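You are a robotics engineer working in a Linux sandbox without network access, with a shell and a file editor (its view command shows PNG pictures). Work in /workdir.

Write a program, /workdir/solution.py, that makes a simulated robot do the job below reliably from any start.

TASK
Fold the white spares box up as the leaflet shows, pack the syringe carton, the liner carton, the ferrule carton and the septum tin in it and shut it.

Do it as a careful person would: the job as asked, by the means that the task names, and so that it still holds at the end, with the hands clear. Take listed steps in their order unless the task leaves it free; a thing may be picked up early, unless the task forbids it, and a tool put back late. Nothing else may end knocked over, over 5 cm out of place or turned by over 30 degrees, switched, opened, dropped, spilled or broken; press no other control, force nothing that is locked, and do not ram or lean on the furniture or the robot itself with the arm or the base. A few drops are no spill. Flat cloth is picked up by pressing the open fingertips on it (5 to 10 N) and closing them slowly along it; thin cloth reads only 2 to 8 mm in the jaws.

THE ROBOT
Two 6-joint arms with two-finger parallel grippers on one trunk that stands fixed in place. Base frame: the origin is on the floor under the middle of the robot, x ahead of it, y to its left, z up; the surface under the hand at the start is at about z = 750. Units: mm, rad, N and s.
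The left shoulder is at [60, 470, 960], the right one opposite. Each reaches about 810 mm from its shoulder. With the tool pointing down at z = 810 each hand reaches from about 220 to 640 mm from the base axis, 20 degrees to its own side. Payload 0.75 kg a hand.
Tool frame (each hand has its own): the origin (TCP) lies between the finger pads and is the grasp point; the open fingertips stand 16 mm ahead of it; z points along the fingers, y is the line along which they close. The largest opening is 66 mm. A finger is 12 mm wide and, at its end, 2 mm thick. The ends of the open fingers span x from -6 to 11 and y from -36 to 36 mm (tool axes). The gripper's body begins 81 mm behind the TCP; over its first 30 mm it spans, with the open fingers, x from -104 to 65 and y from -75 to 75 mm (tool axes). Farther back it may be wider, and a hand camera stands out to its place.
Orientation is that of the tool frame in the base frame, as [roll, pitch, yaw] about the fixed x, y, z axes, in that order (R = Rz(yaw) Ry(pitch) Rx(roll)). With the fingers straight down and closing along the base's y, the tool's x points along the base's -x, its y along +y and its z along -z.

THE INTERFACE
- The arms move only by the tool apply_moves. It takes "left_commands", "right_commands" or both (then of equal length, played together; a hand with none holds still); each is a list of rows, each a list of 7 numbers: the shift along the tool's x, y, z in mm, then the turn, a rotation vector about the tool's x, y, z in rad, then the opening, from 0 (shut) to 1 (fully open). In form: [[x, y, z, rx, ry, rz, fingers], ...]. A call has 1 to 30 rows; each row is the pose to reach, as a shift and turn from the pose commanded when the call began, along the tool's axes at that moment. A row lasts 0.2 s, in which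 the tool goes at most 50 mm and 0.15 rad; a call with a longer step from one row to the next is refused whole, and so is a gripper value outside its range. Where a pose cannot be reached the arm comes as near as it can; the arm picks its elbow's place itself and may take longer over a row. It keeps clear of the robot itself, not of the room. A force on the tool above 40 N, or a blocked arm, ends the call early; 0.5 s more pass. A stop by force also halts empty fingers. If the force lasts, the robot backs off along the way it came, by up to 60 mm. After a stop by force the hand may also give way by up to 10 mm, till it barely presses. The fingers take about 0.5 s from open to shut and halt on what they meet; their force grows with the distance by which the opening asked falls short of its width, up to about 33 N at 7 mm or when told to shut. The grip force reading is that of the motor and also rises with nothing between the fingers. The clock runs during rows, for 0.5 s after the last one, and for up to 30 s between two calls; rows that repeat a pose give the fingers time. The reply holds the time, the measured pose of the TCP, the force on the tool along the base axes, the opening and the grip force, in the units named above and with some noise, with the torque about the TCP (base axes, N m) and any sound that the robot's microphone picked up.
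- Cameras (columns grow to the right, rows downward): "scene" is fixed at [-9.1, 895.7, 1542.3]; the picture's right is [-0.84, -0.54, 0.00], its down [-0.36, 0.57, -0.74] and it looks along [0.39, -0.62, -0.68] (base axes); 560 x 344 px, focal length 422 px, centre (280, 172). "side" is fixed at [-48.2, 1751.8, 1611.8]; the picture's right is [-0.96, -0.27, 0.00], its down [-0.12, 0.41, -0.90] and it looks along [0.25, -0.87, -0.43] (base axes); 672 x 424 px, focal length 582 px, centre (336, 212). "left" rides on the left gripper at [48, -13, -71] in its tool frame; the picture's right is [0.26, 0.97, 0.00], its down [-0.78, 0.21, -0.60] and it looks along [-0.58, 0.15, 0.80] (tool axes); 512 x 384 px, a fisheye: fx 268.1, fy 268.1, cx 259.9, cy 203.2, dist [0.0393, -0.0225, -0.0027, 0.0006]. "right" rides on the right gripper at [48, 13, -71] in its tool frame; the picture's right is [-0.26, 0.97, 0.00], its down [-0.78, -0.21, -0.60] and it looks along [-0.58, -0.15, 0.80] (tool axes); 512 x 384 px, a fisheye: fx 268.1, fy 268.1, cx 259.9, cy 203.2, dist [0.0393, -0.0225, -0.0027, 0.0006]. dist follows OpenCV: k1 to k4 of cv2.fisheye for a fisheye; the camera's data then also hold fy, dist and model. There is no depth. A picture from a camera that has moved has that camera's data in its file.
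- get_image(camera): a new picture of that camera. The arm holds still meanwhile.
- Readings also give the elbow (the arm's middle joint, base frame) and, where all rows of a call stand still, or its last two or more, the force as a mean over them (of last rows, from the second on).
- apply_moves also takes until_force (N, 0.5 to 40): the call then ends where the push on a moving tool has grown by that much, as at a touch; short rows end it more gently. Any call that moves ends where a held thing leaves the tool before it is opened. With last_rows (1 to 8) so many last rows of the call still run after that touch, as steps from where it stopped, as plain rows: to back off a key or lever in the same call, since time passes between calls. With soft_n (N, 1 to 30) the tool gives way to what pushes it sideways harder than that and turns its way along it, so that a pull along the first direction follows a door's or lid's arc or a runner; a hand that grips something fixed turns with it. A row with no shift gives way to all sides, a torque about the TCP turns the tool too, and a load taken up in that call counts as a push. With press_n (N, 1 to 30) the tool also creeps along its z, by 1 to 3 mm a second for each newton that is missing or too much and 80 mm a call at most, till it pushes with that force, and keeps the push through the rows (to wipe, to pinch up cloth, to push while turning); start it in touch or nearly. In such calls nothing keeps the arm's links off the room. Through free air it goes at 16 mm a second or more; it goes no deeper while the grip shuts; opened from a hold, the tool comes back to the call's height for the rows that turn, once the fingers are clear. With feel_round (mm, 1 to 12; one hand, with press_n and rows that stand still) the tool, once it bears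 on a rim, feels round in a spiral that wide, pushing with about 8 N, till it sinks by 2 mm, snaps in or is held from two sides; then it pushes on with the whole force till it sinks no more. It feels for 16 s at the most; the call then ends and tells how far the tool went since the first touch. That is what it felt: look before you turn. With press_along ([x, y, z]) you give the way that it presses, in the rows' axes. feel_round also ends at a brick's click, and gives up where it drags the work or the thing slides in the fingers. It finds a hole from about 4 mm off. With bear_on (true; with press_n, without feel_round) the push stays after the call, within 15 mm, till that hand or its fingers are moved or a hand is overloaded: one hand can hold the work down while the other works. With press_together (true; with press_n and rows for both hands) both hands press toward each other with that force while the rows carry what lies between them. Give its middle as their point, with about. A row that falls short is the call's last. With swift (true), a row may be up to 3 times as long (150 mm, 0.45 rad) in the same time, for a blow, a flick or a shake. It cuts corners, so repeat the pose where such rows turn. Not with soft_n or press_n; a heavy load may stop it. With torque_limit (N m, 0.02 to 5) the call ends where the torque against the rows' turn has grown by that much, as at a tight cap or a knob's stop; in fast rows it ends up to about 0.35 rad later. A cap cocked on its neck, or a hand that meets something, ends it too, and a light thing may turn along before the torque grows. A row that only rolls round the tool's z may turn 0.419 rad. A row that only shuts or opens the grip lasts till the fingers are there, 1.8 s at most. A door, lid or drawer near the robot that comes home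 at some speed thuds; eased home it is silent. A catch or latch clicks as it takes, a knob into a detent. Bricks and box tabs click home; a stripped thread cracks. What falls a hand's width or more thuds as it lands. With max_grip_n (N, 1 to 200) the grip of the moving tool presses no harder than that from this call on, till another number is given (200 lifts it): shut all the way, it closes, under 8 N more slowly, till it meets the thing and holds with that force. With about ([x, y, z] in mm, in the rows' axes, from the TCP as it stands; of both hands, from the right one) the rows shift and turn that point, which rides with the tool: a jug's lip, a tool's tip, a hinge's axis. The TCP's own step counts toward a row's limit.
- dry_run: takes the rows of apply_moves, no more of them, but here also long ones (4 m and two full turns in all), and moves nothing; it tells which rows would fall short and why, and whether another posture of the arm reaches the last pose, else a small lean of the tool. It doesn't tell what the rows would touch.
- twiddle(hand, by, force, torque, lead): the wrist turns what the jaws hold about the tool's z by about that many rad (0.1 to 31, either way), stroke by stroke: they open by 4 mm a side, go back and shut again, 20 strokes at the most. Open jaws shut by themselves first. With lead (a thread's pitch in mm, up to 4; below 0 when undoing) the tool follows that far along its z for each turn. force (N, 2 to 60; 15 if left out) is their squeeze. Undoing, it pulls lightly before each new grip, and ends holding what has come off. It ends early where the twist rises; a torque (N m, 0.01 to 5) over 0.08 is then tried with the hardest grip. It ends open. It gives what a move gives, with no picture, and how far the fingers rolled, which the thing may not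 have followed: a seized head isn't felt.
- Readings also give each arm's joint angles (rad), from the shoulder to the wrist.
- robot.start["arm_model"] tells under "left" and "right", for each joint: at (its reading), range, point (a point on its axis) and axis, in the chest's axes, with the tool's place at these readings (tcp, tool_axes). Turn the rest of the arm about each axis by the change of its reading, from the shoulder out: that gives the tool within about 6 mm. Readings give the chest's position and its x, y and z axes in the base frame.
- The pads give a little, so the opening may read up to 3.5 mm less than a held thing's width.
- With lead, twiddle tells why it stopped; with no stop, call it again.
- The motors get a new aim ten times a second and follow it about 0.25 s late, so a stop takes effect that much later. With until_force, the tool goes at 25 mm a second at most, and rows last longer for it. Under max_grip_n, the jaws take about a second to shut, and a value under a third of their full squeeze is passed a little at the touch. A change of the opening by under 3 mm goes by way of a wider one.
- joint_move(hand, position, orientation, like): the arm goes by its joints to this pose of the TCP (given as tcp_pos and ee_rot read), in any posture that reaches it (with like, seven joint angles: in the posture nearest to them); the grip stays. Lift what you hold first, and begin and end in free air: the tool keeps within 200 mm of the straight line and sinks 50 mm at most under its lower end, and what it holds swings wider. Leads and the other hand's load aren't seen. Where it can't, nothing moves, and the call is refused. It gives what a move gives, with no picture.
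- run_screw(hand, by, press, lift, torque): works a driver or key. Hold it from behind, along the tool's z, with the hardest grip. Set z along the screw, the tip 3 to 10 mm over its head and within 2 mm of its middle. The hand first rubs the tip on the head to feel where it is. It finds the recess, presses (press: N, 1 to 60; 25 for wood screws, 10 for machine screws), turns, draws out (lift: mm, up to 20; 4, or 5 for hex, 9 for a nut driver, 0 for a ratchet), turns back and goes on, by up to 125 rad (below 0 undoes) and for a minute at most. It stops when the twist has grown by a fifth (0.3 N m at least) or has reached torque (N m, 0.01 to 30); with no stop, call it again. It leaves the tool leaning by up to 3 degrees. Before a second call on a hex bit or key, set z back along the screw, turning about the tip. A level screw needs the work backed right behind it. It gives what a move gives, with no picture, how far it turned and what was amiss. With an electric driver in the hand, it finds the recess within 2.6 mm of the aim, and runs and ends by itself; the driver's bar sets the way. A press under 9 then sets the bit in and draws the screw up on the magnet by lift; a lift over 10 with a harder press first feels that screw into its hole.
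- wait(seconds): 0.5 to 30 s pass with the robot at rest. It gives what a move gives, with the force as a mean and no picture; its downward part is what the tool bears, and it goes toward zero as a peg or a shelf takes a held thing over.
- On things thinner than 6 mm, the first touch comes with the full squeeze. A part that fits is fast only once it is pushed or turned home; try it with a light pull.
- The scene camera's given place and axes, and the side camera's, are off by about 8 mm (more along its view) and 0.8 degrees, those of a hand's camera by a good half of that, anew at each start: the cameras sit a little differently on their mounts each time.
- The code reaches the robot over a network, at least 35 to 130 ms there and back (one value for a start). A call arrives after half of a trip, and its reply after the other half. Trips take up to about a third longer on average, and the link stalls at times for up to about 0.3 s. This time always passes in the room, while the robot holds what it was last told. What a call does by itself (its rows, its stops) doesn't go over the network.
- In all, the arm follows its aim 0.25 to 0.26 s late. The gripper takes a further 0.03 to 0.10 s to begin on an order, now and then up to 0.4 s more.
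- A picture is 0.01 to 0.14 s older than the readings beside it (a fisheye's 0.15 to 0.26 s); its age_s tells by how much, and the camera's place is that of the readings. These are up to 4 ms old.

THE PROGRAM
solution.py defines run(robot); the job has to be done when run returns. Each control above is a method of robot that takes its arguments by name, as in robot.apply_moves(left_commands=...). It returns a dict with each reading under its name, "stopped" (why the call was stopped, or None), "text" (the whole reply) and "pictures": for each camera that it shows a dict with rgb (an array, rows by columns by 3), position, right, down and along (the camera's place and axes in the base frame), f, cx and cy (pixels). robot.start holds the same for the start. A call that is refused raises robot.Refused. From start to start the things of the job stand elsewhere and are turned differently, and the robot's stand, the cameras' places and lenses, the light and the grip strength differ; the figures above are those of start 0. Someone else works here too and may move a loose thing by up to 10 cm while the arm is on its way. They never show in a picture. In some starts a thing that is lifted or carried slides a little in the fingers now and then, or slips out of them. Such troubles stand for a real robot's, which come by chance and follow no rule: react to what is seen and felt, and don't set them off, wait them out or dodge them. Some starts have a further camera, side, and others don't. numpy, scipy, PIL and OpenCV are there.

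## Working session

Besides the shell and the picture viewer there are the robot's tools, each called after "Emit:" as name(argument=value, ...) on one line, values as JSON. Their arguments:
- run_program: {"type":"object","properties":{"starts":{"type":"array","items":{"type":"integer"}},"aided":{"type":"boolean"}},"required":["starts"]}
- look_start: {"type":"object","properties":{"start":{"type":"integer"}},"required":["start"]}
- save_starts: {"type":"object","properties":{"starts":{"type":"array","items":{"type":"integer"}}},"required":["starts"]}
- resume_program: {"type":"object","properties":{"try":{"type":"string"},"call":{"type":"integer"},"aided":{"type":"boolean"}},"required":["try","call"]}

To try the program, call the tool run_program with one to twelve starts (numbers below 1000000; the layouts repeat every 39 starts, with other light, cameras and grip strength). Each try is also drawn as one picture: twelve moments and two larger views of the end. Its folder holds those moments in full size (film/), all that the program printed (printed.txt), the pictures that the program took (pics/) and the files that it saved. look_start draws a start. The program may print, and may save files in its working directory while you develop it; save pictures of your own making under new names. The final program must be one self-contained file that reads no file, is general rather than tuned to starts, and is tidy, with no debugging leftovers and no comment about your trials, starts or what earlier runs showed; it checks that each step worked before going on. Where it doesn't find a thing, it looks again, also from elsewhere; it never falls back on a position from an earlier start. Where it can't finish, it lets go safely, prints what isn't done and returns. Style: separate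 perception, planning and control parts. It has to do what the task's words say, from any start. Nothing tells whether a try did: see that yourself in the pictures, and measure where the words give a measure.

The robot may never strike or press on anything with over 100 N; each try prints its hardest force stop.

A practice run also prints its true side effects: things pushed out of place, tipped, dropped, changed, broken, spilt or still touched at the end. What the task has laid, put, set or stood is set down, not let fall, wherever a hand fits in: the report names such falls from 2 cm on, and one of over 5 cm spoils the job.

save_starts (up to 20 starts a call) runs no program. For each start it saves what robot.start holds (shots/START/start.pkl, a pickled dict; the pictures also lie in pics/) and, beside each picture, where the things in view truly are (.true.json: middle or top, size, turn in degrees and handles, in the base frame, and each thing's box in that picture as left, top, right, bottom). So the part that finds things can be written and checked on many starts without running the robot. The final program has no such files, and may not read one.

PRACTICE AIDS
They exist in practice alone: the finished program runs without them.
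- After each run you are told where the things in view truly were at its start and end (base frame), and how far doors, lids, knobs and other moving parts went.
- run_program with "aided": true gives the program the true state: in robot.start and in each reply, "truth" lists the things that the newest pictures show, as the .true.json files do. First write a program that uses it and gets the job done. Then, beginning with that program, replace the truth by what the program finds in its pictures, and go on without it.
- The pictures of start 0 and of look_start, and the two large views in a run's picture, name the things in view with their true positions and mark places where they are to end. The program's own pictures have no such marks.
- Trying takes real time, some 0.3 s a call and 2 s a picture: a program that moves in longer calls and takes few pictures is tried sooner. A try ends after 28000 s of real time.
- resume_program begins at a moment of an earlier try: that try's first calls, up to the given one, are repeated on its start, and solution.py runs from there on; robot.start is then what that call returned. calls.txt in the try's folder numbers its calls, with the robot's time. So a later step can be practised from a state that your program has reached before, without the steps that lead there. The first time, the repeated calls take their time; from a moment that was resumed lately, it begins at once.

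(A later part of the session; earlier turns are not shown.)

```bash
cd /workdir; cat new/h_work.py new/y_job.py new/z_dev.py
```

```text
# =====================================================================================
# Control: looking, moving the box about, and trying again
# =====================================================================================

class Worker:
    """What all parts of the job need."""

    PARKED = {"left": tool_pose((400, 330, 1010), -Z, Y), "right": tool_pose((330, -380, 960), -Z, Y)}

    def __init__(self, robot, bench):
        self.robot, self.bench = robot, bench
        self.tracker, self.left, self.right = robot.tracker, robot.left, robot.right

    @property
    def floor(self):
        return self.tracker.floor()

    def angle(self, name):
        return self.tracker.angles()[name]

    def in_box(self, point, along, closing, opening=FULL_OPENING, finger=MIDDLE, flip=1, push=0.0):
        """A step given in the frame of the box's floor."""
        return Step(self.floor @ tool_pose(point, along, closing, opening, finger, flip), opening, push)

    def park(self, arm):
        if np.linalg.norm(arm.aim.T[:3, 3] - self.PARKED[arm.side][:3, 3]) > 5:
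            self.robot.go(arm, Step(self.PARKED[arm.side], FULL_OPENING))

    def over_box(self, y=0, height=190):
        return self.in_box((10, y, height), (-0.25, 0, -1), Y)

    def look(self, arm, stand, moved=4.0, guesses=None, **folds):
        """Finds the box and its folds from the step that stand gives for the box's place. It tries each of the guesses,
        or some angles for each fold that is named. Where the box is not seen, or has been moved, it looks again."""
        guesses = guesses or [dict(zip(folds, angles)) for angles in itertools.product(*folds.values())]
        self.tracker.box_may_move(moved, moved / 3)
        others = [lambda: stand().drawn_back(45)] + [lambda y=y: self.over_box(y, 230) for y in (0, 90, -60) if arm is self.left]
        view = stand
        for _ in range(8):
            self.robot.go(arm, Step(view().T, stand().opening))
            before = self.floor
            if self.tracker.see_box(self.robot.picture(arm), arm.side, arm.q, guesses):
                if view is stand and np.abs(self.floor - before)[:3, 3].max() < 15:
                    return
                view, guesses = stand, [{}]
            elif others:
                self.tracker.box_may_move(6, 2)
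                view = others.pop(0)
            else:
                break
        raise Trouble("the box cannot be made out")

    def let_go(self):
        """Frees both hands from whatever they touch, and lifts them."""
        for arm in (self.left, self.right):
            arm.halted()
            away = Step(arm.pose, min(arm.width + 20, FULL_OPENING))
            steps = [away.raised(2), away.raised(2), away.drawn_back(45).raised(15)] if arm.pose[2, 3] < TABLE_Z + 200 else [away]
            for step in steps:
                try:
                    self.robot.move(arm, [step], speed=60, rest=1)
                except Trouble:
                    continue
        for arm in (self.left, self.right):
            self.robot.jump(arm, arm.pose)
        self.tracker.box_may_move(10, 3)

    def until(self, done, action, tries, aim, act_first=False):
        """Repeats an action till a check finds that it has worked."""
        for attempt in range(tries + 1):
            try:
                if not (act_first and attempt == 0) and done():
                    return
                if attempt < tries:
                    action()
            except Trouble as trouble:
                print(f"Trying again to {aim}: {trouble}")
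                self.let_go()
        raise Trouble(f"could not {aim}")

    def take(self, name, path, **folds):
        """Takes hold of a panel with the left hand, in the way that suits a path best."""
        def grips():
            return grips_on(self.floor, self.tracker.angles(), name)

        def stand(grip):
            return grip.step(opening=40).drawn_back(60)

        way = self.bench.choose(self.left, grips(), lambda grip: [stand(grip)] + path(grip))
        self.look(self.left, lambda: stand(grips()[way][0]), **folds)
        grip = grips()[way][0]
        self.robot.travel(self.left, [grip.step(opening=26).drawn_back(mm) for mm in (35, 0)], speed=80)
        self.robot.open(self.left, 0)
        if not 0.7 < self.left.width < 5:
            raise Trouble(f"no hold on {name}")
        return grip

    def release(self, arm, opening=22, back=60):
        self.robot.open(arm, opening, rest=1)
        self.robot.move(arm, [arm.aim.drawn_back(back)])

    def is_at(self, place, mm=12):
        return np.linalg.norm(self.floor[:2, 3] - place[:2]) < mm and abs(yaw_of(self.floor) - place[2]) < mm / 2

    def drag(self, place):
        """Slides the box to a place with the fingertips pressed on its floor."""
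        arm, robot = self.left, self.robot
        self.look(arm, lambda: self.in_box((0, 0, 90), -Z, Y))
        fingers, level = tool_pose((0, 0, CARD), -Z, Y), self.floor[2, 3]
        robot.travel(arm, [Step(self.floor @ fingers).raised(7)])
        robot.move(arm, [Step(self.floor @ fingers, push=18)], speed=25, rest=1)
        hold, aim = inv(self.floor) @ arm.pose, np.array(place)
        for _ in range(3):
            robot.move(arm, [Step(flat_pose(*aim[:2], level, aim[2]) @ fingers, push=18)], speed=50, turn=15, rest=1)
            now = arm.pose @ inv(hold)
            now = vec(*now[:2, 3], yaw_of(now))
            if np.abs(now - place).max() < 5:
                break
            aim += np.clip(place - now, -25, 25)
        self.tracker.place_box(*now, 8, 2)
        there = Step(self.floor @ fingers)
        robot.move(arm, [Step(there.T, push=9), there.raised(80)])

    def slide(self, place):
        """Slides the box to a place by an upright side; where the hand can hold none, it drags it."""
        def path(grip):
            goal = flat_pose(*place[:2], grip.floor[2, 3] + 1, place[2])
            shift = [blend(pose(None, Z) @ grip.floor, goal, t) @ inv(grip.floor) for t in np.linspace(0, 1, 6)]
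            return [Step(T @ grip.step().T, 0) for T in shift]

        def ease(name):
            return max(self.bench.ease(self.left, path(grip)) for grip, _ in grips_on(self.floor, self.tracker.angles(), name))

        side = next((name for name in ("side_r", "side_l") if self.angle(name) > 60 and ease(name) > 0.1), None)
        if side is None:
            self.drag(place)
        else:
            self.robot.move(self.left, path(self.take(side, path)), speed=90, turn=20, rest=1, carrying=True)
            self.tracker.place_box(*place, 4, 2)
            self.release(self.left)
        self.look(self.left, lambda: self.over_box(height=130))

    def bring_to(self, place, mm=12):
        self.until(lambda: self.is_at(place, mm), lambda: self.slide(place), 3, "move the box")


class Survey(Worker):
    """Finds the blank, the bench's edge and the tray, and learns how the left hand truly lies."""

    def settle_cameras(self):
        for arm in (self.left, self.right):
            view = View(self.robot.robot.start["pictures"][arm.side])
            for shift in ((30, 0, -20), (60, 30, -50), (0, -40, -50), None):
                if self.tracker.see_fingers(view, arm.side, arm.width) or shift is None:
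                    break
                self.robot.jump(arm, pose(None, shift) @ arm.pose)
                view = self.robot.picture(arm)

    def find_blank(self):
        arm, tracker = self.left, self.tracker
        for x, y in ((370, 300), (390, 230), (400, 380), (430, 300)):
            self.robot.jump(arm, tool_pose((x, y, 1000), (-0.3, 0, -1), Y))
            self.robot.move(arm, [arm.aim], rest=1)
            view = self.robot.picture(arm)
            tracker.find_blank(view, arm.side, arm.q)
            tracker.box_may_move(6, 1)
            if tracker.see_box(view, arm.side, arm.q):
                break
        else:
            raise Trouble("the box's blank was not found")
        tracker.box_may_move(20, 3)
        for stand in (((0, 60, 130), (-0.4, 0, -1), Y), ((-20, 0, 90), (0, -0.3, -1), (-1, 0.5, 0)),
                      ((20, 0, 90), (0, 0.4, -1), X), ((0, -30, 90), -Z, (0.5, 1, 0))):
            if self.bench.ease(arm, [self.in_box(*stand)]) > 0:
                self.look(arm, lambda: self.in_box(*stand), moved=0.0)

    def find_edge(self):
        for x, y in ((370, 270), (400, 200), (420, 330)):
            self.robot.go(self.left, Step(tool_pose((x, y, 960), (-0.65, 0, -1), Y), FULL_OPENING))
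            edge = find_bench_edge(self.robot.shot(self.left), y)
            if edge is not None:
                hidden_by_deck = edge < DECK_X + 15
                self.bench.edge = DECK_X - 12 if hidden_by_deck else edge + 6
                return
        raise Trouble("the bench's edge was not found")

    def find_tray(self):
        shots = []
        self.park(self.right)
        for stands in (((430, 190), (380, 70)), ((470, 90), (340, 0))):
            for x, y in stands:
                self.robot.go(self.left, Step(tool_pose((x, y, 950), (0, -0.1, -1), (1, -0.3, 0)), FULL_OPENING))
                shots.append(self.robot.shot(self.left))
            self.bench.tray = find_tray(shots)
            if self.bench.tray:
                return
        raise Trouble("the tray was not found")


# =====================================================================================
# The job
# =====================================================================================

def stages(robot, bench):
    survey, folder, front, lid, packer = (part(robot, bench) for part in (Survey, Folder, FrontWall, Lid, Packer))
    return [("cameras", survey.settle_cameras), ("blank", survey.find_blank), ("edge", survey.find_edge), ("tray", survey.find_tray),
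            ("ears", folder.fold_sides_and_ears), ("front", front.fold), ("back", lid.raise_back), ("wings", lid.fold_wings_and_flap),
            ("pack", packer.pack), ("shut", lid.shut)]


import pickle, time, sys, os, traceback
np.set_printoptions(suppress=True, linewidth=200)
SHORT = {'left side': 'side_l', 'right side': 'side_r', 'front wall': 'front', 'wall top': 'top', 'inner wall': 'inner', 'back wall': 'back', 'lid': 'lid', 'lid flap': 'flap',
         'left lid wing': 'wing_l', 'right lid wing': 'wing_r', 'left front ear': 'ear_lf', 'left back ear': 'ear_lb', 'right front ear': 'ear_rf', 'right back ear': 'ear_rb'}
LONG = {v: k for k, v in SHORT.items()}
ABBR = dict(side_l='sl', side_r='sr', front='f', top='t', inner='i', back='b', lid='l', flap='fl', wing_l='wl', wing_r='wr', ear_lf='lf', ear_lb='lb', ear_rf='rf', ear_rb='rb')
START = int(os.getcwd().split('start')[-1].split('_')[0]) if 'start' in os.getcwd() else 0
V = START // 39
class Logged:
    def __init__(s, robot):
        s._r = robot; s.start = robot.start; s.Refused = robot.Refused; s.log = [('start', {}, robot.start)]; s.truth = {}; s.n = 0; s.clock = 0; s.cpu = 0; s.shown = {}
        s.take(robot.start)
    def take(s, r):
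        s.clock = r.get('clock', s.clock)
        for t in r.get('truth') or []:
            s.truth[t['name'].replace('white spares box', 'box').replace('box ', '')] = (s.n, t)
    def __getattr__(s, k):
        f = getattr(s._r, k)
        def g(**a):
            r = f(**a); s.n += 1; s.log.append((k, a, r if k == 'get_image' else {**r, 'pictures': None})); s.take(r); return r
        return g
def where(depth=2):
    names = []
    for f in traceback.extract_stack()[:-depth][::-1]:
        if f.name not in ('_took', '_play', 'move_both', 'move', 'travel', '<lambda>', 'took', 'open', 'press', 'see_box', 'seen') and len(names) < 2: names.append(f.name)
    return '<'.join(names)
def tstr(L):
    b = L.truth.get('box'); out = ''
    if b: out = f"{b[1]['centre'][0]:.0f},{b[1]['centre'][1]:.0f},{b[1]['centre'][2] - 751:.0f},y{b[1]['yaw']:.0f}" + ('' if b[0] == L.n else '?')
    for k, h in SHORT.items():
        if k in L.truth:
            a = round(L.truth[k][1]['now'])
            if a != L.shown.get(h, 0): out += f" {ABBR[h]}={a}"; L.shown[h] = a
    return out
def instrument(R):
    L, tr = R.robot, R.tracker; took, see = R._took, tr.see_box; last = {}
    def _took(reply):
        took(reply); B = inv(tr.floor()); s = ''
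        for arm in R.arms.values():
            p = apply(B @ arm.pose, (2.6, 0, TIP)); key = (*p.round(0), round(arm.width))
            if key != last.get(arm.side) or arm.aim.push: s += f"{arm.side[0].upper()}({p[0]:.0f},{p[1]:.1f},{p[2]:.1f} w{arm.width:.1f} g{arm.squeeze:.0f} F{arm.force[2]:.0f}) "
            last[arm.side] = key
        print(L.n, f"{L.clock:.0f}s", where(), s + '|', tstr(L), *[l for l in reply['text'].split('\n') if l.startswith('heard')], ('STOP ' + reply['stopped'][:90]) if reply['stopped'] else '')
    def seen(view, side, near, guesses=({},)):
        pickle.dump(dict(x=tr.belief.x, P=tr.belief.P, side=side, near=near, guesses=guesses, n=L.n), open(f'see_{L.n}.pkl', 'wb'))
        t = time.process_time(); ok = see(view, side, near, guesses); B = tr.floor(); s = ''
        b = L.truth.get('box')
        if b: s = f"d({B[0, 3] - b[1]['centre'][0]:.0f},{B[1, 3] - b[1]['centre'][1]:.0f},y{yaw_of(B) - b[1]['yaw']:.0f})"
        for h, a in tr.angles().items():
            t0 = L.truth.get(LONG[h]); true = t0[1]['now'] if t0 else None
            if h in guesses[0] or (true is not None and abs(a - true) > 4): s += f" {ABBR[h]}{a:.0f}" + (f"/{true:.0f}" + ('' if t0[0] == L.n else '?') + ('!!' if abs(a - true) > 4 else '') if t0 else '')
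        print(L.n, 'SEE', where(), side[0], 'ok' if ok else 'FAIL', f"{tr.quality[0]:.0f} {tr.quality[1]:.2f} {time.process_time() - t:.1f}s at {B[0, 3]:.0f},{B[1, 3]:.0f},y{yaw_of(B):.0f}", s); return ok
    R._took, tr.see_box = _took, seen
    global find_thing
    find = find_thing
    def found(shot, thing, bench):
        fit = find(shot, thing, bench); t = L.truth.get(thing.name)
        if fit and where().split('<')[0] != 'survey' or fit and fit[1] < 4: print(L.n, 'THING', thing.name[:4], fit[0].middle.round(), f"y{fit[0].yaw % 180:.0f} w{fit[0].size[1]:.0f} m{fit[1]:.1f}", t and (fit[0].middle - t[1]['centre'][:2]).round(), t and f"z{t[1]['centre'][2]:.0f} tilt{t[1].get('tilt')}", apply(inv(tr.floor()), (*fit[0].middle, 0))[:2].round())
        return fit
    find_thing = found
    pick = Packer.pick
    def picked(s, arm, thing, hold, turn):
        print(L.n, 'PICK', arm.side, thing.name, 'width', hold.width, 'tilt', round(np.degrees(np.arccos(-hold.T[2, 2]))), 'turn', turn); return pick(s, arm, thing, hold, turn)
    Packer.pick = picked
def save_state(R, bench, tag):
    d = dict(x=R.tracker.belief.x, P=R.tracker.belief.P, start={k: v for k, v in R.robot.start.items() if k != 'pictures'}, truth=R.robot.truth, n=R.robot.n, clicks=R.clicks,
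             edge=bench.edge, tray=bench.tray and (bench.tray.middle, bench.tray.yaw, bench.tray.size),
             arms={s: dict(command=a.command, aim=(a.aim.T, a.aim.opening, a.aim.push), q_aim=a.q_aim, way=a.way, learnt=a.learnt) for s, a in R.arms.items()})
    pickle.dump(d, open(f'state_{tag}.pkl', 'wb')); print('STATE', tag, 'call', R.robot.n, f"{R.robot.clock:.0f}s cpu {time.process_time():.0f} real {time.time() - T0:.0f}")
def load_state(L, path):
    d = pickle.load(open(path, 'rb')); now = L.start; L.start = {**d['start'], **now}; R = Robot(L); bench = Workplace()
    R.tracker.belief.x, R.tracker.belief.P = d['x'], d['P']; L.truth = {**d['truth'], **L.truth}; L.n = d['n']; R.clicks = d['clicks']
    bench.edge, bench.tray = d['edge'], d['tray'] and Patch(*d['tray'])
    for s, a in R.arms.items():
        a.__dict__.update(d['arms'][s]); a.aim = Step(*a.aim)
    return R, bench
RESUME, LAST, T0 = None, None, time.time()
def run(robot):
    global RESUME, LAST
    sys.stdout = open('more.txt', 'w', buffering=1)
    if isinstance(RESUME, dict): RESUME = None if robot.start['clock'] < 1 else RESUME[START]
    if isinstance(LAST, tuple): LAST = LAST[bool(RESUME)]
    L = Logged(robot); R, bench = load_state(L, RESUME) if RESUME else (Robot(L), Workplace()); instrument(R)
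    todo = stages(R, bench); tags = [t for t, _ in todo]
    if RESUME: todo = todo[tags.index(RESUME.split('state_')[1][:-4]) + 1:]
    try:
        for tag, stage in todo:
            stage(); save_state(R, bench, tag)
            if tag == 'tray':
                t = L.truth.get('grey picking tray'); print('BENCH edge', round(bench.edge), 'tray', bench.tray.middle, bench.tray.yaw, t and (t[1]['centre'], t[1]['yaw'] % 180))
            if tag == LAST: break
        print('DONE')
    except Trouble as e: print('TROUBLE', e)
    except Exception: print('CRASH', traceback.format_exc())
    finally: pickle.dump(L.log, open('log.pkl', 'wb'))
```

```bash
cd /workdir; cat new/i_fold.py
```

```text
# =====================================================================================
# Control: folding
# =====================================================================================

class Folder(Worker):
    """Raises flat flaps from the bench and bends them far enough for them to stay."""

    RAISED = 19.5       # from this angle on a fingertip fits under a flap's edge
    FORK_TILT = -14     # leaning away from the crease keeps the fingers from wedging on a low flap

    def crease(self, name, tilts, leans=(0,)):
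        """Gives a function for the crease at the box's place, with the turn of the hand that suits these tilts."""
        ways = [((flip, lean), abs(lean) * 1.5) for lean in leans for flip in (1, -1)]

        def path(way):
            crease = Crease(self.floor, name, way[0], lean=way[1])
            return [crease.step(xz(25 - 0.9 * t, 5 + 0.3 * t), t, 50 - 0.8 * t) for t in tilts]

        flip, lean = ways[self.bench.choose(self.left, ways, path)][0]
        return lambda: Crease(self.floor, name, flip, lean=lean)

    def look_at_flap(self, name, most):
        crease = self.crease(name, range(-5, 31, 5))
        self.look(self.left, lambda: crease().step(xz(PANELS[name].length - 20, 95), 0, FULL_OPENING),
                  7.0, **{name: np.arange(0, most + 1, 10)})
        return self.angle(name)

    def pinch(self, name):
        """Sets one fingertip on the panel beside the crease and the other on the bench beside the flap's edge,
        squeezes the flap between them and rolls the hand, so that the edge is lifted."""
        arm, robot, crease = self.left, self.robot, self.crease(name, range(-5, 31, 5))()
        n, roll = crease.length * cos(self.angle(name)), 30 if name == "side_r" else 36
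        opening, tilt, beside = min(FULL_OPENING, n + 18.5), -4.6, xz(n + 3.5, -CARD / 2)
        robot.travel(arm, [crease.step(beside + z * Z, tilt, opening, OUTER) for z in (30, 7)], speed=100)
        push = robot.press(arm, lambda push: crease.step(beside, tilt, opening, OUTER, push), 22, 14)
        moments = []
        for _ in range(12):
            tilt += 0.45
            robot.move(arm, [crease.step(beside, tilt, opening, OUTER, push)])
            moments.append(crease.frame[:3, 1] @ arm.torque)
            inner, outer = crease.fingertips(arm.pose, arm.width)
            if len(moments) > 1 and (moments[-1] > min(np.median(moments[:-1]) + 0.45, 0.5) or inner[2] - outer[2] < 2.1):
                break
        squeeze = max(3.1, outer[0] - n + 6.5)
        shut = opening - squeeze
        robot.move(arm, [Step(crease.tool(beside - 0.6 * squeeze * X, tilt, opening - 0.6 * squeeze, OUTER), shut, push)], rest=1)
        pivot, inset = crease.fingertips(arm.aim.T, arm.width + 1)[0], arm.width + 1 - n

        def rolled(by, lift=0):
            span = inset * cos(by) + np.sqrt(n * n - (inset * sin(by))**2)
            return crease.tool(pivot + xz(-by / 12, lift), tilt + by, span, INNER)

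        robot.move(arm, [Step(rolled(by), shut, push) for by in (1, 2.5, 4.5, 7, 10, 14, *np.arange(roll, 16, -5)[::-1])], turn=28)
        if arm.squeeze > 1.5:
            robot.wait(3)
        robot.move(arm, [Step(rolled(roll, 3), shut), Step(rolled(roll, 14), FULL_OPENING),
                         crease.step(xz(n / 2, 60), 0.6 * roll, FULL_OPENING)], speed=100)
        self.tracker.expect(name, 18, 8)

    def fork(self, crease):
        """Slips a finger under the raised edge and shuts on the flap while standing it up, till it lies
        along the fingers. Gives the hold's radius."""
        arm, robot, angle, tilt = self.left, self.robot, self.angle(crease.name), self.FORK_TILT
        down, outward = xz(sin(tilt), -cos(tilt)), xz(cos(tilt), sin(tilt))

        def tip(a):
            return crease.on_flap(a, crease.length, CARD / 2) + drop * down

        def span(a):
            return (drop * cos(a - tilt) + CARD) / sin(a - tilt)

        def holding(a, squeeze):
            return Step(crease.tool(tip(a), tilt, span(a), OUTER), max(span(a) - squeeze, 0.0))

        drop = min((crease.on_flap(angle, crease.length, CARD / 2)[2] - 2.5) / cos(tilt), 22)
        opening = span(angle) + 22
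        beside = crease.step(tip(angle) + 7 * outward + 1.8 * Z, tilt, opening, OUTER)
        robot.go(arm, beside.drawn_back(60))
        robot.travel(arm, [beside.drawn_back(mm) for mm in (20, 5)], speed=100)
        robot.move(arm, [beside, holding(angle, -4), holding(angle, 1)], speed=25, rest=1)
        robot.move(arm, [holding(a, 3 + 4 * t) for t, a in zip(np.linspace(0, 1, 12), np.linspace(angle, 90 + tilt, 12))],
                   speed=30, rest=2, late=True)
        if not 0.7 < arm.width < 6:
            raise Trouble(f"no hold on {crease.name}")
        return crease.length - drop

    def fold_side(self, name, place):
        arm, robot, top = self.left, self.robot, 146
        self.bring_to(place, 30)
        if self.angle(name) < self.RAISED:
            return self.pinch(name)
        crease = self.crease(name, range(self.FORK_TILT, 57, 7), (0, -10, 10, -18, 18))()
        radius = self.fork(crease)

        def holding(a, push=0.0):
            return crease.step(crease.on_flap(a, radius), a - 90, push=push)

        robot.move(arm, [holding(a, 4) for a in np.linspace(90, top, 7)], turn=25, rest=1)
        robot.wait(5)
        robot.move(arm, [holding(a) for a in np.linspace(top, spring_back(top), 7)[1:]], turn=25)
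        self.tracker.expect(name, spring_back(top), 5)
        self.release(arm, back=50)

    def stand_side(self, name, place):
        self.bring_to(place, 15)
        self.until(lambda: self.look_at_flap(name, 90) > 75, lambda: self.fold_side(name, place), 12, "fold a side up")

    def roll(self, name, top, hold, rest, **folds):
        """Takes an ear or a wing by its edge and turns it about its crease, far beyond where it is to rest."""
        grip = self.take(name, lambda grip: [grip.step()] + grip.path({name: top}), **folds)
        self.robot.move(self.left, grip.path({name: top}, push=3 if name.startswith("ear") else 0), rest=1)
        self.robot.wait(hold)
        self.robot.move(self.left, [grip.step({name: a}) for a in np.linspace(top, rest, 7)[1:]])
        self.tracker.expect(name, rest, 6)
        self.release(self.left)

    def look_at_ear(self, name):
        middle = PANELS[name].hinge * (0.2, 0.7, 0) + 110 * Z
        self.look(self.left, lambda: self.in_box(middle, -Z, Y), 6.0, **{name: np.arange(0, 101, 10)})
        return self.angle(name)

    def turn_ear_in(self, name, least):
        def turn():
            self.bring_to(self.bench.place_for_ears(), 28)
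            self.roll(name, 166, 3, 88)

        self.until(lambda: self.look_at_ear(name) > least, turn, 4, "turn an ear in", act_first=True)

    def fold_sides_and_ears(self):
        self.stand_side("side_r", self.bench.place_for_right_side(self.floor))
        self.stand_side("side_l", self.bench.place_for_left_side())
        for name, least in (("ear_lb", 60), ("ear_rb", 60), ("ear_rf", 78), ("ear_lf", 78)):
            self.turn_ear_in(name, least)


class FrontWall(Worker):
    """Both hands: the right one sweeps the front wall up and over, the left one pins the box and shuts the wall."""

    FOLDS = ("front", "top", "inner")

    def right_crease(self):
        return Crease(self.floor, "front", -1, along=-55)

    def left_crease(self):
        return Crease(self.floor, "front", -1, along=48, lean=-22)

    def lower_finger(self, point, opening=56, push=0.0):
        return Crease(self.floor, "front", -1, along=-15).step(point, SLANT, opening, OUTER, push)

    def edge(self):
        """Where the wall's free edge is, in the plane across its crease."""
        return front_point(*(self.angle(name) for name in self.FOLDS), PANELS["inner"].length)

    def see(self):
        """The right hand looks at the wall from the front."""
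        curls = ((0, 0), (3, 9)) + (((22, 12), (40, 25), (50, 50), (20, 70), (68, 68)) if self.bent else ())
        states = [(front, *curl) for front in range(0, 76, 15) for curl in curls] + [(90, 83, 97)] * self.bent
        if not self.left.aim.push:
            self.look(self.left, lambda: self.over_box(110, 170))
        self.look(self.right, lambda: self.lower_finger(xz(160, 85), FULL_OPENING), 1.5,
                  guesses=[dict(zip(self.FOLDS, state)) for state in states])

    def reachable(self, steps):
        return list(itertools.takewhile(lambda step: self.bench.ease(self.right, [step]) > 0.02, steps))

    def pin_floor(self):
        """The left hand pins the box, within the right arm's reach."""
        def pin(height, push=0.0):
            return self.in_box((-25, 12, CARD + height), (0, -0.42, -1), Y, 20, push=push)

        place = self.bench.place_for_front(self.angle("front"))
        if not self.is_at(place, 25):
            self.unpin_floor()
            self.park(self.right)
            self.bring_to(place)
            self.see()
        if not self.left.aim.push:
            self.robot.go(self.left, pin(90))
            self.robot.travel(self.left, [pin(7)], speed=100)
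            self.robot.press(self.left, lambda push: pin(0, push), 16, 14)

    def unpin_floor(self):
        if self.left.aim.push:
            self.robot.move(self.left, [self.left.aim.raised(90)])

    def nudge_edge(self, depth):
        """The right hand's lower finger slides along the bench to the flat wall's edge, and so far beyond."""
        edge, low = self.edge()[0], 2.4 * sin(-SLANT) - CARD / 2
        self.robot.travel(self.right, [self.lower_finger(xz(edge + 10, 20)), self.lower_finger(xz(edge + 8, 8))], speed=80)
        for x in (edge + 8, edge - depth):
            self.robot.move(self.right, [self.lower_finger(xz(x, low), push=4)], speed=25, rest=1)

    def curl_edge(self):
        """Friction takes the edge up with the fingertip; after that it stays off the bench."""
        hinge = xz(PANELS["front"].length, 0)
        radius = self.edge()[0] - hinge[0] - 6
        self.nudge_edge(5)
        self.robot.move(self.right, [self.lower_finger(hinge + Crease.on_flap(a, radius)) for a in (12, 24, 36, 45)], speed=25, rest=6)
        self.robot.move(self.right, [self.lower_finger(xz(self.edge()[0] + 15, 25))], speed=60)
        self.tracker.expect("inner", 8, 5)

    def crease_and_leave(self, steps, angle):
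        """Holds the wall where some steps have brought it, so that it stays raised."""
        self.robot.wait(3)
        self.robot.move(self.right, steps[::-1][:len(steps) // 2 + 1], speed=90)
        self.robot.move(self.right, [self.right.aim.drawn_back(50).raised(-10)])
        self.tracker.expect("front", spring_back(angle), 8)

    def lift(self):
        """The lower finger slips under the edge and lifts the wall."""
        angles = range(14, 70, 6)
        self.look(self.right, lambda: self.lower_finger(xz(self.edge()[0] + 35, 35), FULL_OPENING), 1.0)
        if self.edge()[2] < 5:
            self.curl_edge()
        self.nudge_edge(7)
        steps = self.reachable(self.lower_finger(Crease.on_flap(a, max(102 - 0.4 * a, 84), 2)) for a in angles)
        if not steps:
            raise Trouble("the right arm has no room at the front wall")
        self.robot.move(self.right, steps, speed=50)
        self.crease_and_leave(steps, angles[len(steps) - 1])

    def sweep_path(self):
        """The right hand's steps, each with the wall's angle, from under the raised wall till the inner wall
        leans over the floor."""
        crease, start = self.right_crease(), self.angle("front") - 14
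        if self.angle("top") + self.angle("inner") > 35:
            return [(a, crease.step(crease.on_flap(a, 42, 2.5), SLANT, 62, OUTER)) for a in np.linspace(max(start, 25), 90, 7)]
        keys = [(a, 103, 0) for a in range(8, 51, 7)] + [(60, 99, 0), (70, 95, 10), (80, 91, 22), (90, 88, 34)]
        path = [(a, crease.step(crease.on_flap(a, r, 3), SLANT, w, INNER)) for a, r, w in keys if a > start]
        return path + [(90, crease.step(xz(x, z), SLANT, w, INNER)) for x, z, w in ((-14, 90, 50), (-32, 87, 64))]

    def sweep(self):
        """Sweeps the wall up as far as the right arm reaches; tells whether that is all the way."""
        self.look(self.right, lambda: Step(self.sweep_path()[0][1].T, FULL_OPENING).drawn_back(50).raised(15), 1.0)
        angles, steps = zip(*self.sweep_path())
        reached = self.reachable(steps)
        if len(reached) < 3:
            raise Trouble("the right arm has no room at the front wall")
        self.robot.travel(self.right, [steps[0].drawn_back(25)], speed=80)
        if len(reached) < len(steps):
            reached = reached[:angles.index(90) + 1]
        self.robot.move(self.right, reached, speed=70)
        if len(reached) < len(steps):
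            self.crease_and_leave(reached, angles[len(reached) - 1])
        return len(reached) == len(steps)

    def crease_top(self):
        """Bends the inner wall down till it meets the ears, which the wall has pushed in, and lets them spring back."""
        crease = self.right_crease()
        self.robot.move(self.right, [crease.step(xz(-41, z), SLANT, 66, INNER, push) for z, push in ((75, 4), (60, 14))], speed=30, rest=8)
        self.robot.move(self.right, [crease.step(xz(-36, 80), SLANT, 66, INNER), crease.step(xz(-31, 95), SLANT, 62, INNER)], speed=40, rest=2)

    def bend_over(self):
        """The right hand's lower finger backs the wall while the upper one lays the inner wall down over the ears.
        It ends holding the wall's top."""
        arm, robot, crease = self.right, self.robot, self.right_crease()
        robot.move(arm, [crease.step(xz(-35, 74), SLANT, 62, INNER, 2), crease.step(xz(-36, 58), SLANT, 62, INNER, 10)], speed=30, rest=1)
        for x, z, opening in ((-30, 49, 52), (-21, 48, 38)):
            robot.insist(arm, crease.step(xz(x, z), SLANT, opening, INNER, 12), 12, late=True)
        robot.move(arm, [crease.step(crease.on_flap(90, 41, 2.5), SLANT, 19, OUTER, 14)], speed=20, rest=2, late=True)
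        for name, angle in zip(self.FOLDS, (90, 45, 75)):
            self.tracker.expect(name, angle, 6)

    def shut_wall(self):
        """The left hand goes down astride the double wall and shuts it."""
        arm, robot, crease = self.left, self.robot, self.left_crease()

        def astride(x, z, opening, push=0.0):
            return crease.step(xz(x, z), 0, opening, INNER, push)

        robot.move(arm, [arm.aim.raised(75)])
        robot.go(arm, astride(-36, 85, 50))
        robot.picture(arm)
        robot.travel(arm, [astride(-36, 64, 50)], speed=70)
        robot.move(arm, [astride(-35, 46, 50), astride(-31, 32, 48, 4)], speed=40)
        robot.move(arm, [astride(-26, 18, 40, 9)], speed=30, rest=1)
        robot.move(arm, [astride(-24, 16, 28, 8), astride(-17, 12, 19, 5)], speed=15, rest=1)
        robot.move(arm, [crease.step(xz(-3.4, 12.5), 0, 7, push=2)], speed=15, rest=3)

    def press_home(self):
        """The right hand presses the wall's top down while the left one works its sides, till both tabs click."""
        left, right, robot = self.left, self.right, self.robot
        wall, top = self.left_crease(), self.right_crease()

        def beside(opening):
            robot.move(left, [wall.step(xz(-3.4, 11.5), 0, opening, push=8)], rest=4)

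        robot.move(right, [Step(right.aim.T, 34)], rest=1)
        robot.move(right, [top.step(xz(25, 90), SLANT, 30)], speed=60)
        beside(12.5)
        robot.travel(right, [top.step(xz(0, 80), SLANT, 1), top.step(xz(-12, 68), SLANT, 1)], speed=60)
        for x, z, push in ((-13, 55, 10), (-14, 54, 20), (-20, 52, 22), (-26, 50, 28), (-26, 50, 36), (-27, 50, 44)):
            if robot.clicks < 2 and right.force[2] < 26:
                robot.move(right, [top.step(xz(x, z), SLANT, 1, push=push)], speed=20, rest=2)
        for opening in (6, 10.5) * 4:
            if robot.clicks < 2:
                beside(opening)

    def roll_over(self):
        self.pin_floor()
        if self.angle("front") < 13:
            return self.lift()
        if not self.sweep():
            return
        self.bent = True
        self.crease_top()
        self.bend_over()
        self.robot.clicks = 0
        self.shut_wall()
        if self.robot.clicks < 2:
            self.press_home()
        self.robot.move(self.right, [Step(self.right.aim.T, max(self.right.aim.opening, 1) + 14)], rest=1)
        self.robot.move(self.right, [self.right_crease().step(xz(40, 100), SLANT, 20)], speed=80)
        self.release(self.left, 40, 80)
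        self.expect_wall(self.robot.clicks > 1)

    def expect_wall(self, locked):
        names = self.FOLDS + ("side_l", "side_r", "ear_lf", "ear_rf")
        for name, angle in zip(names, (90, 82, 97, 89, 89, 90, 90) if locked else (53, 30, 70, 85, 85, 90, 90)):
            self.tracker.expect(name, angle, 2 if locked else 5)

    def locked(self):
        """Whether the rolled wall stays shut with the hands off it."""
        self.see()
        return self.angle("front") > 82 and self.angle("top") + self.angle("inner") > 150

    def fold(self):
        self.bent = False
        self.bring_to(self.bench.place_for_front(0))
        self.until(self.locked, self.roll_over, 8, "lock the front wall")
```

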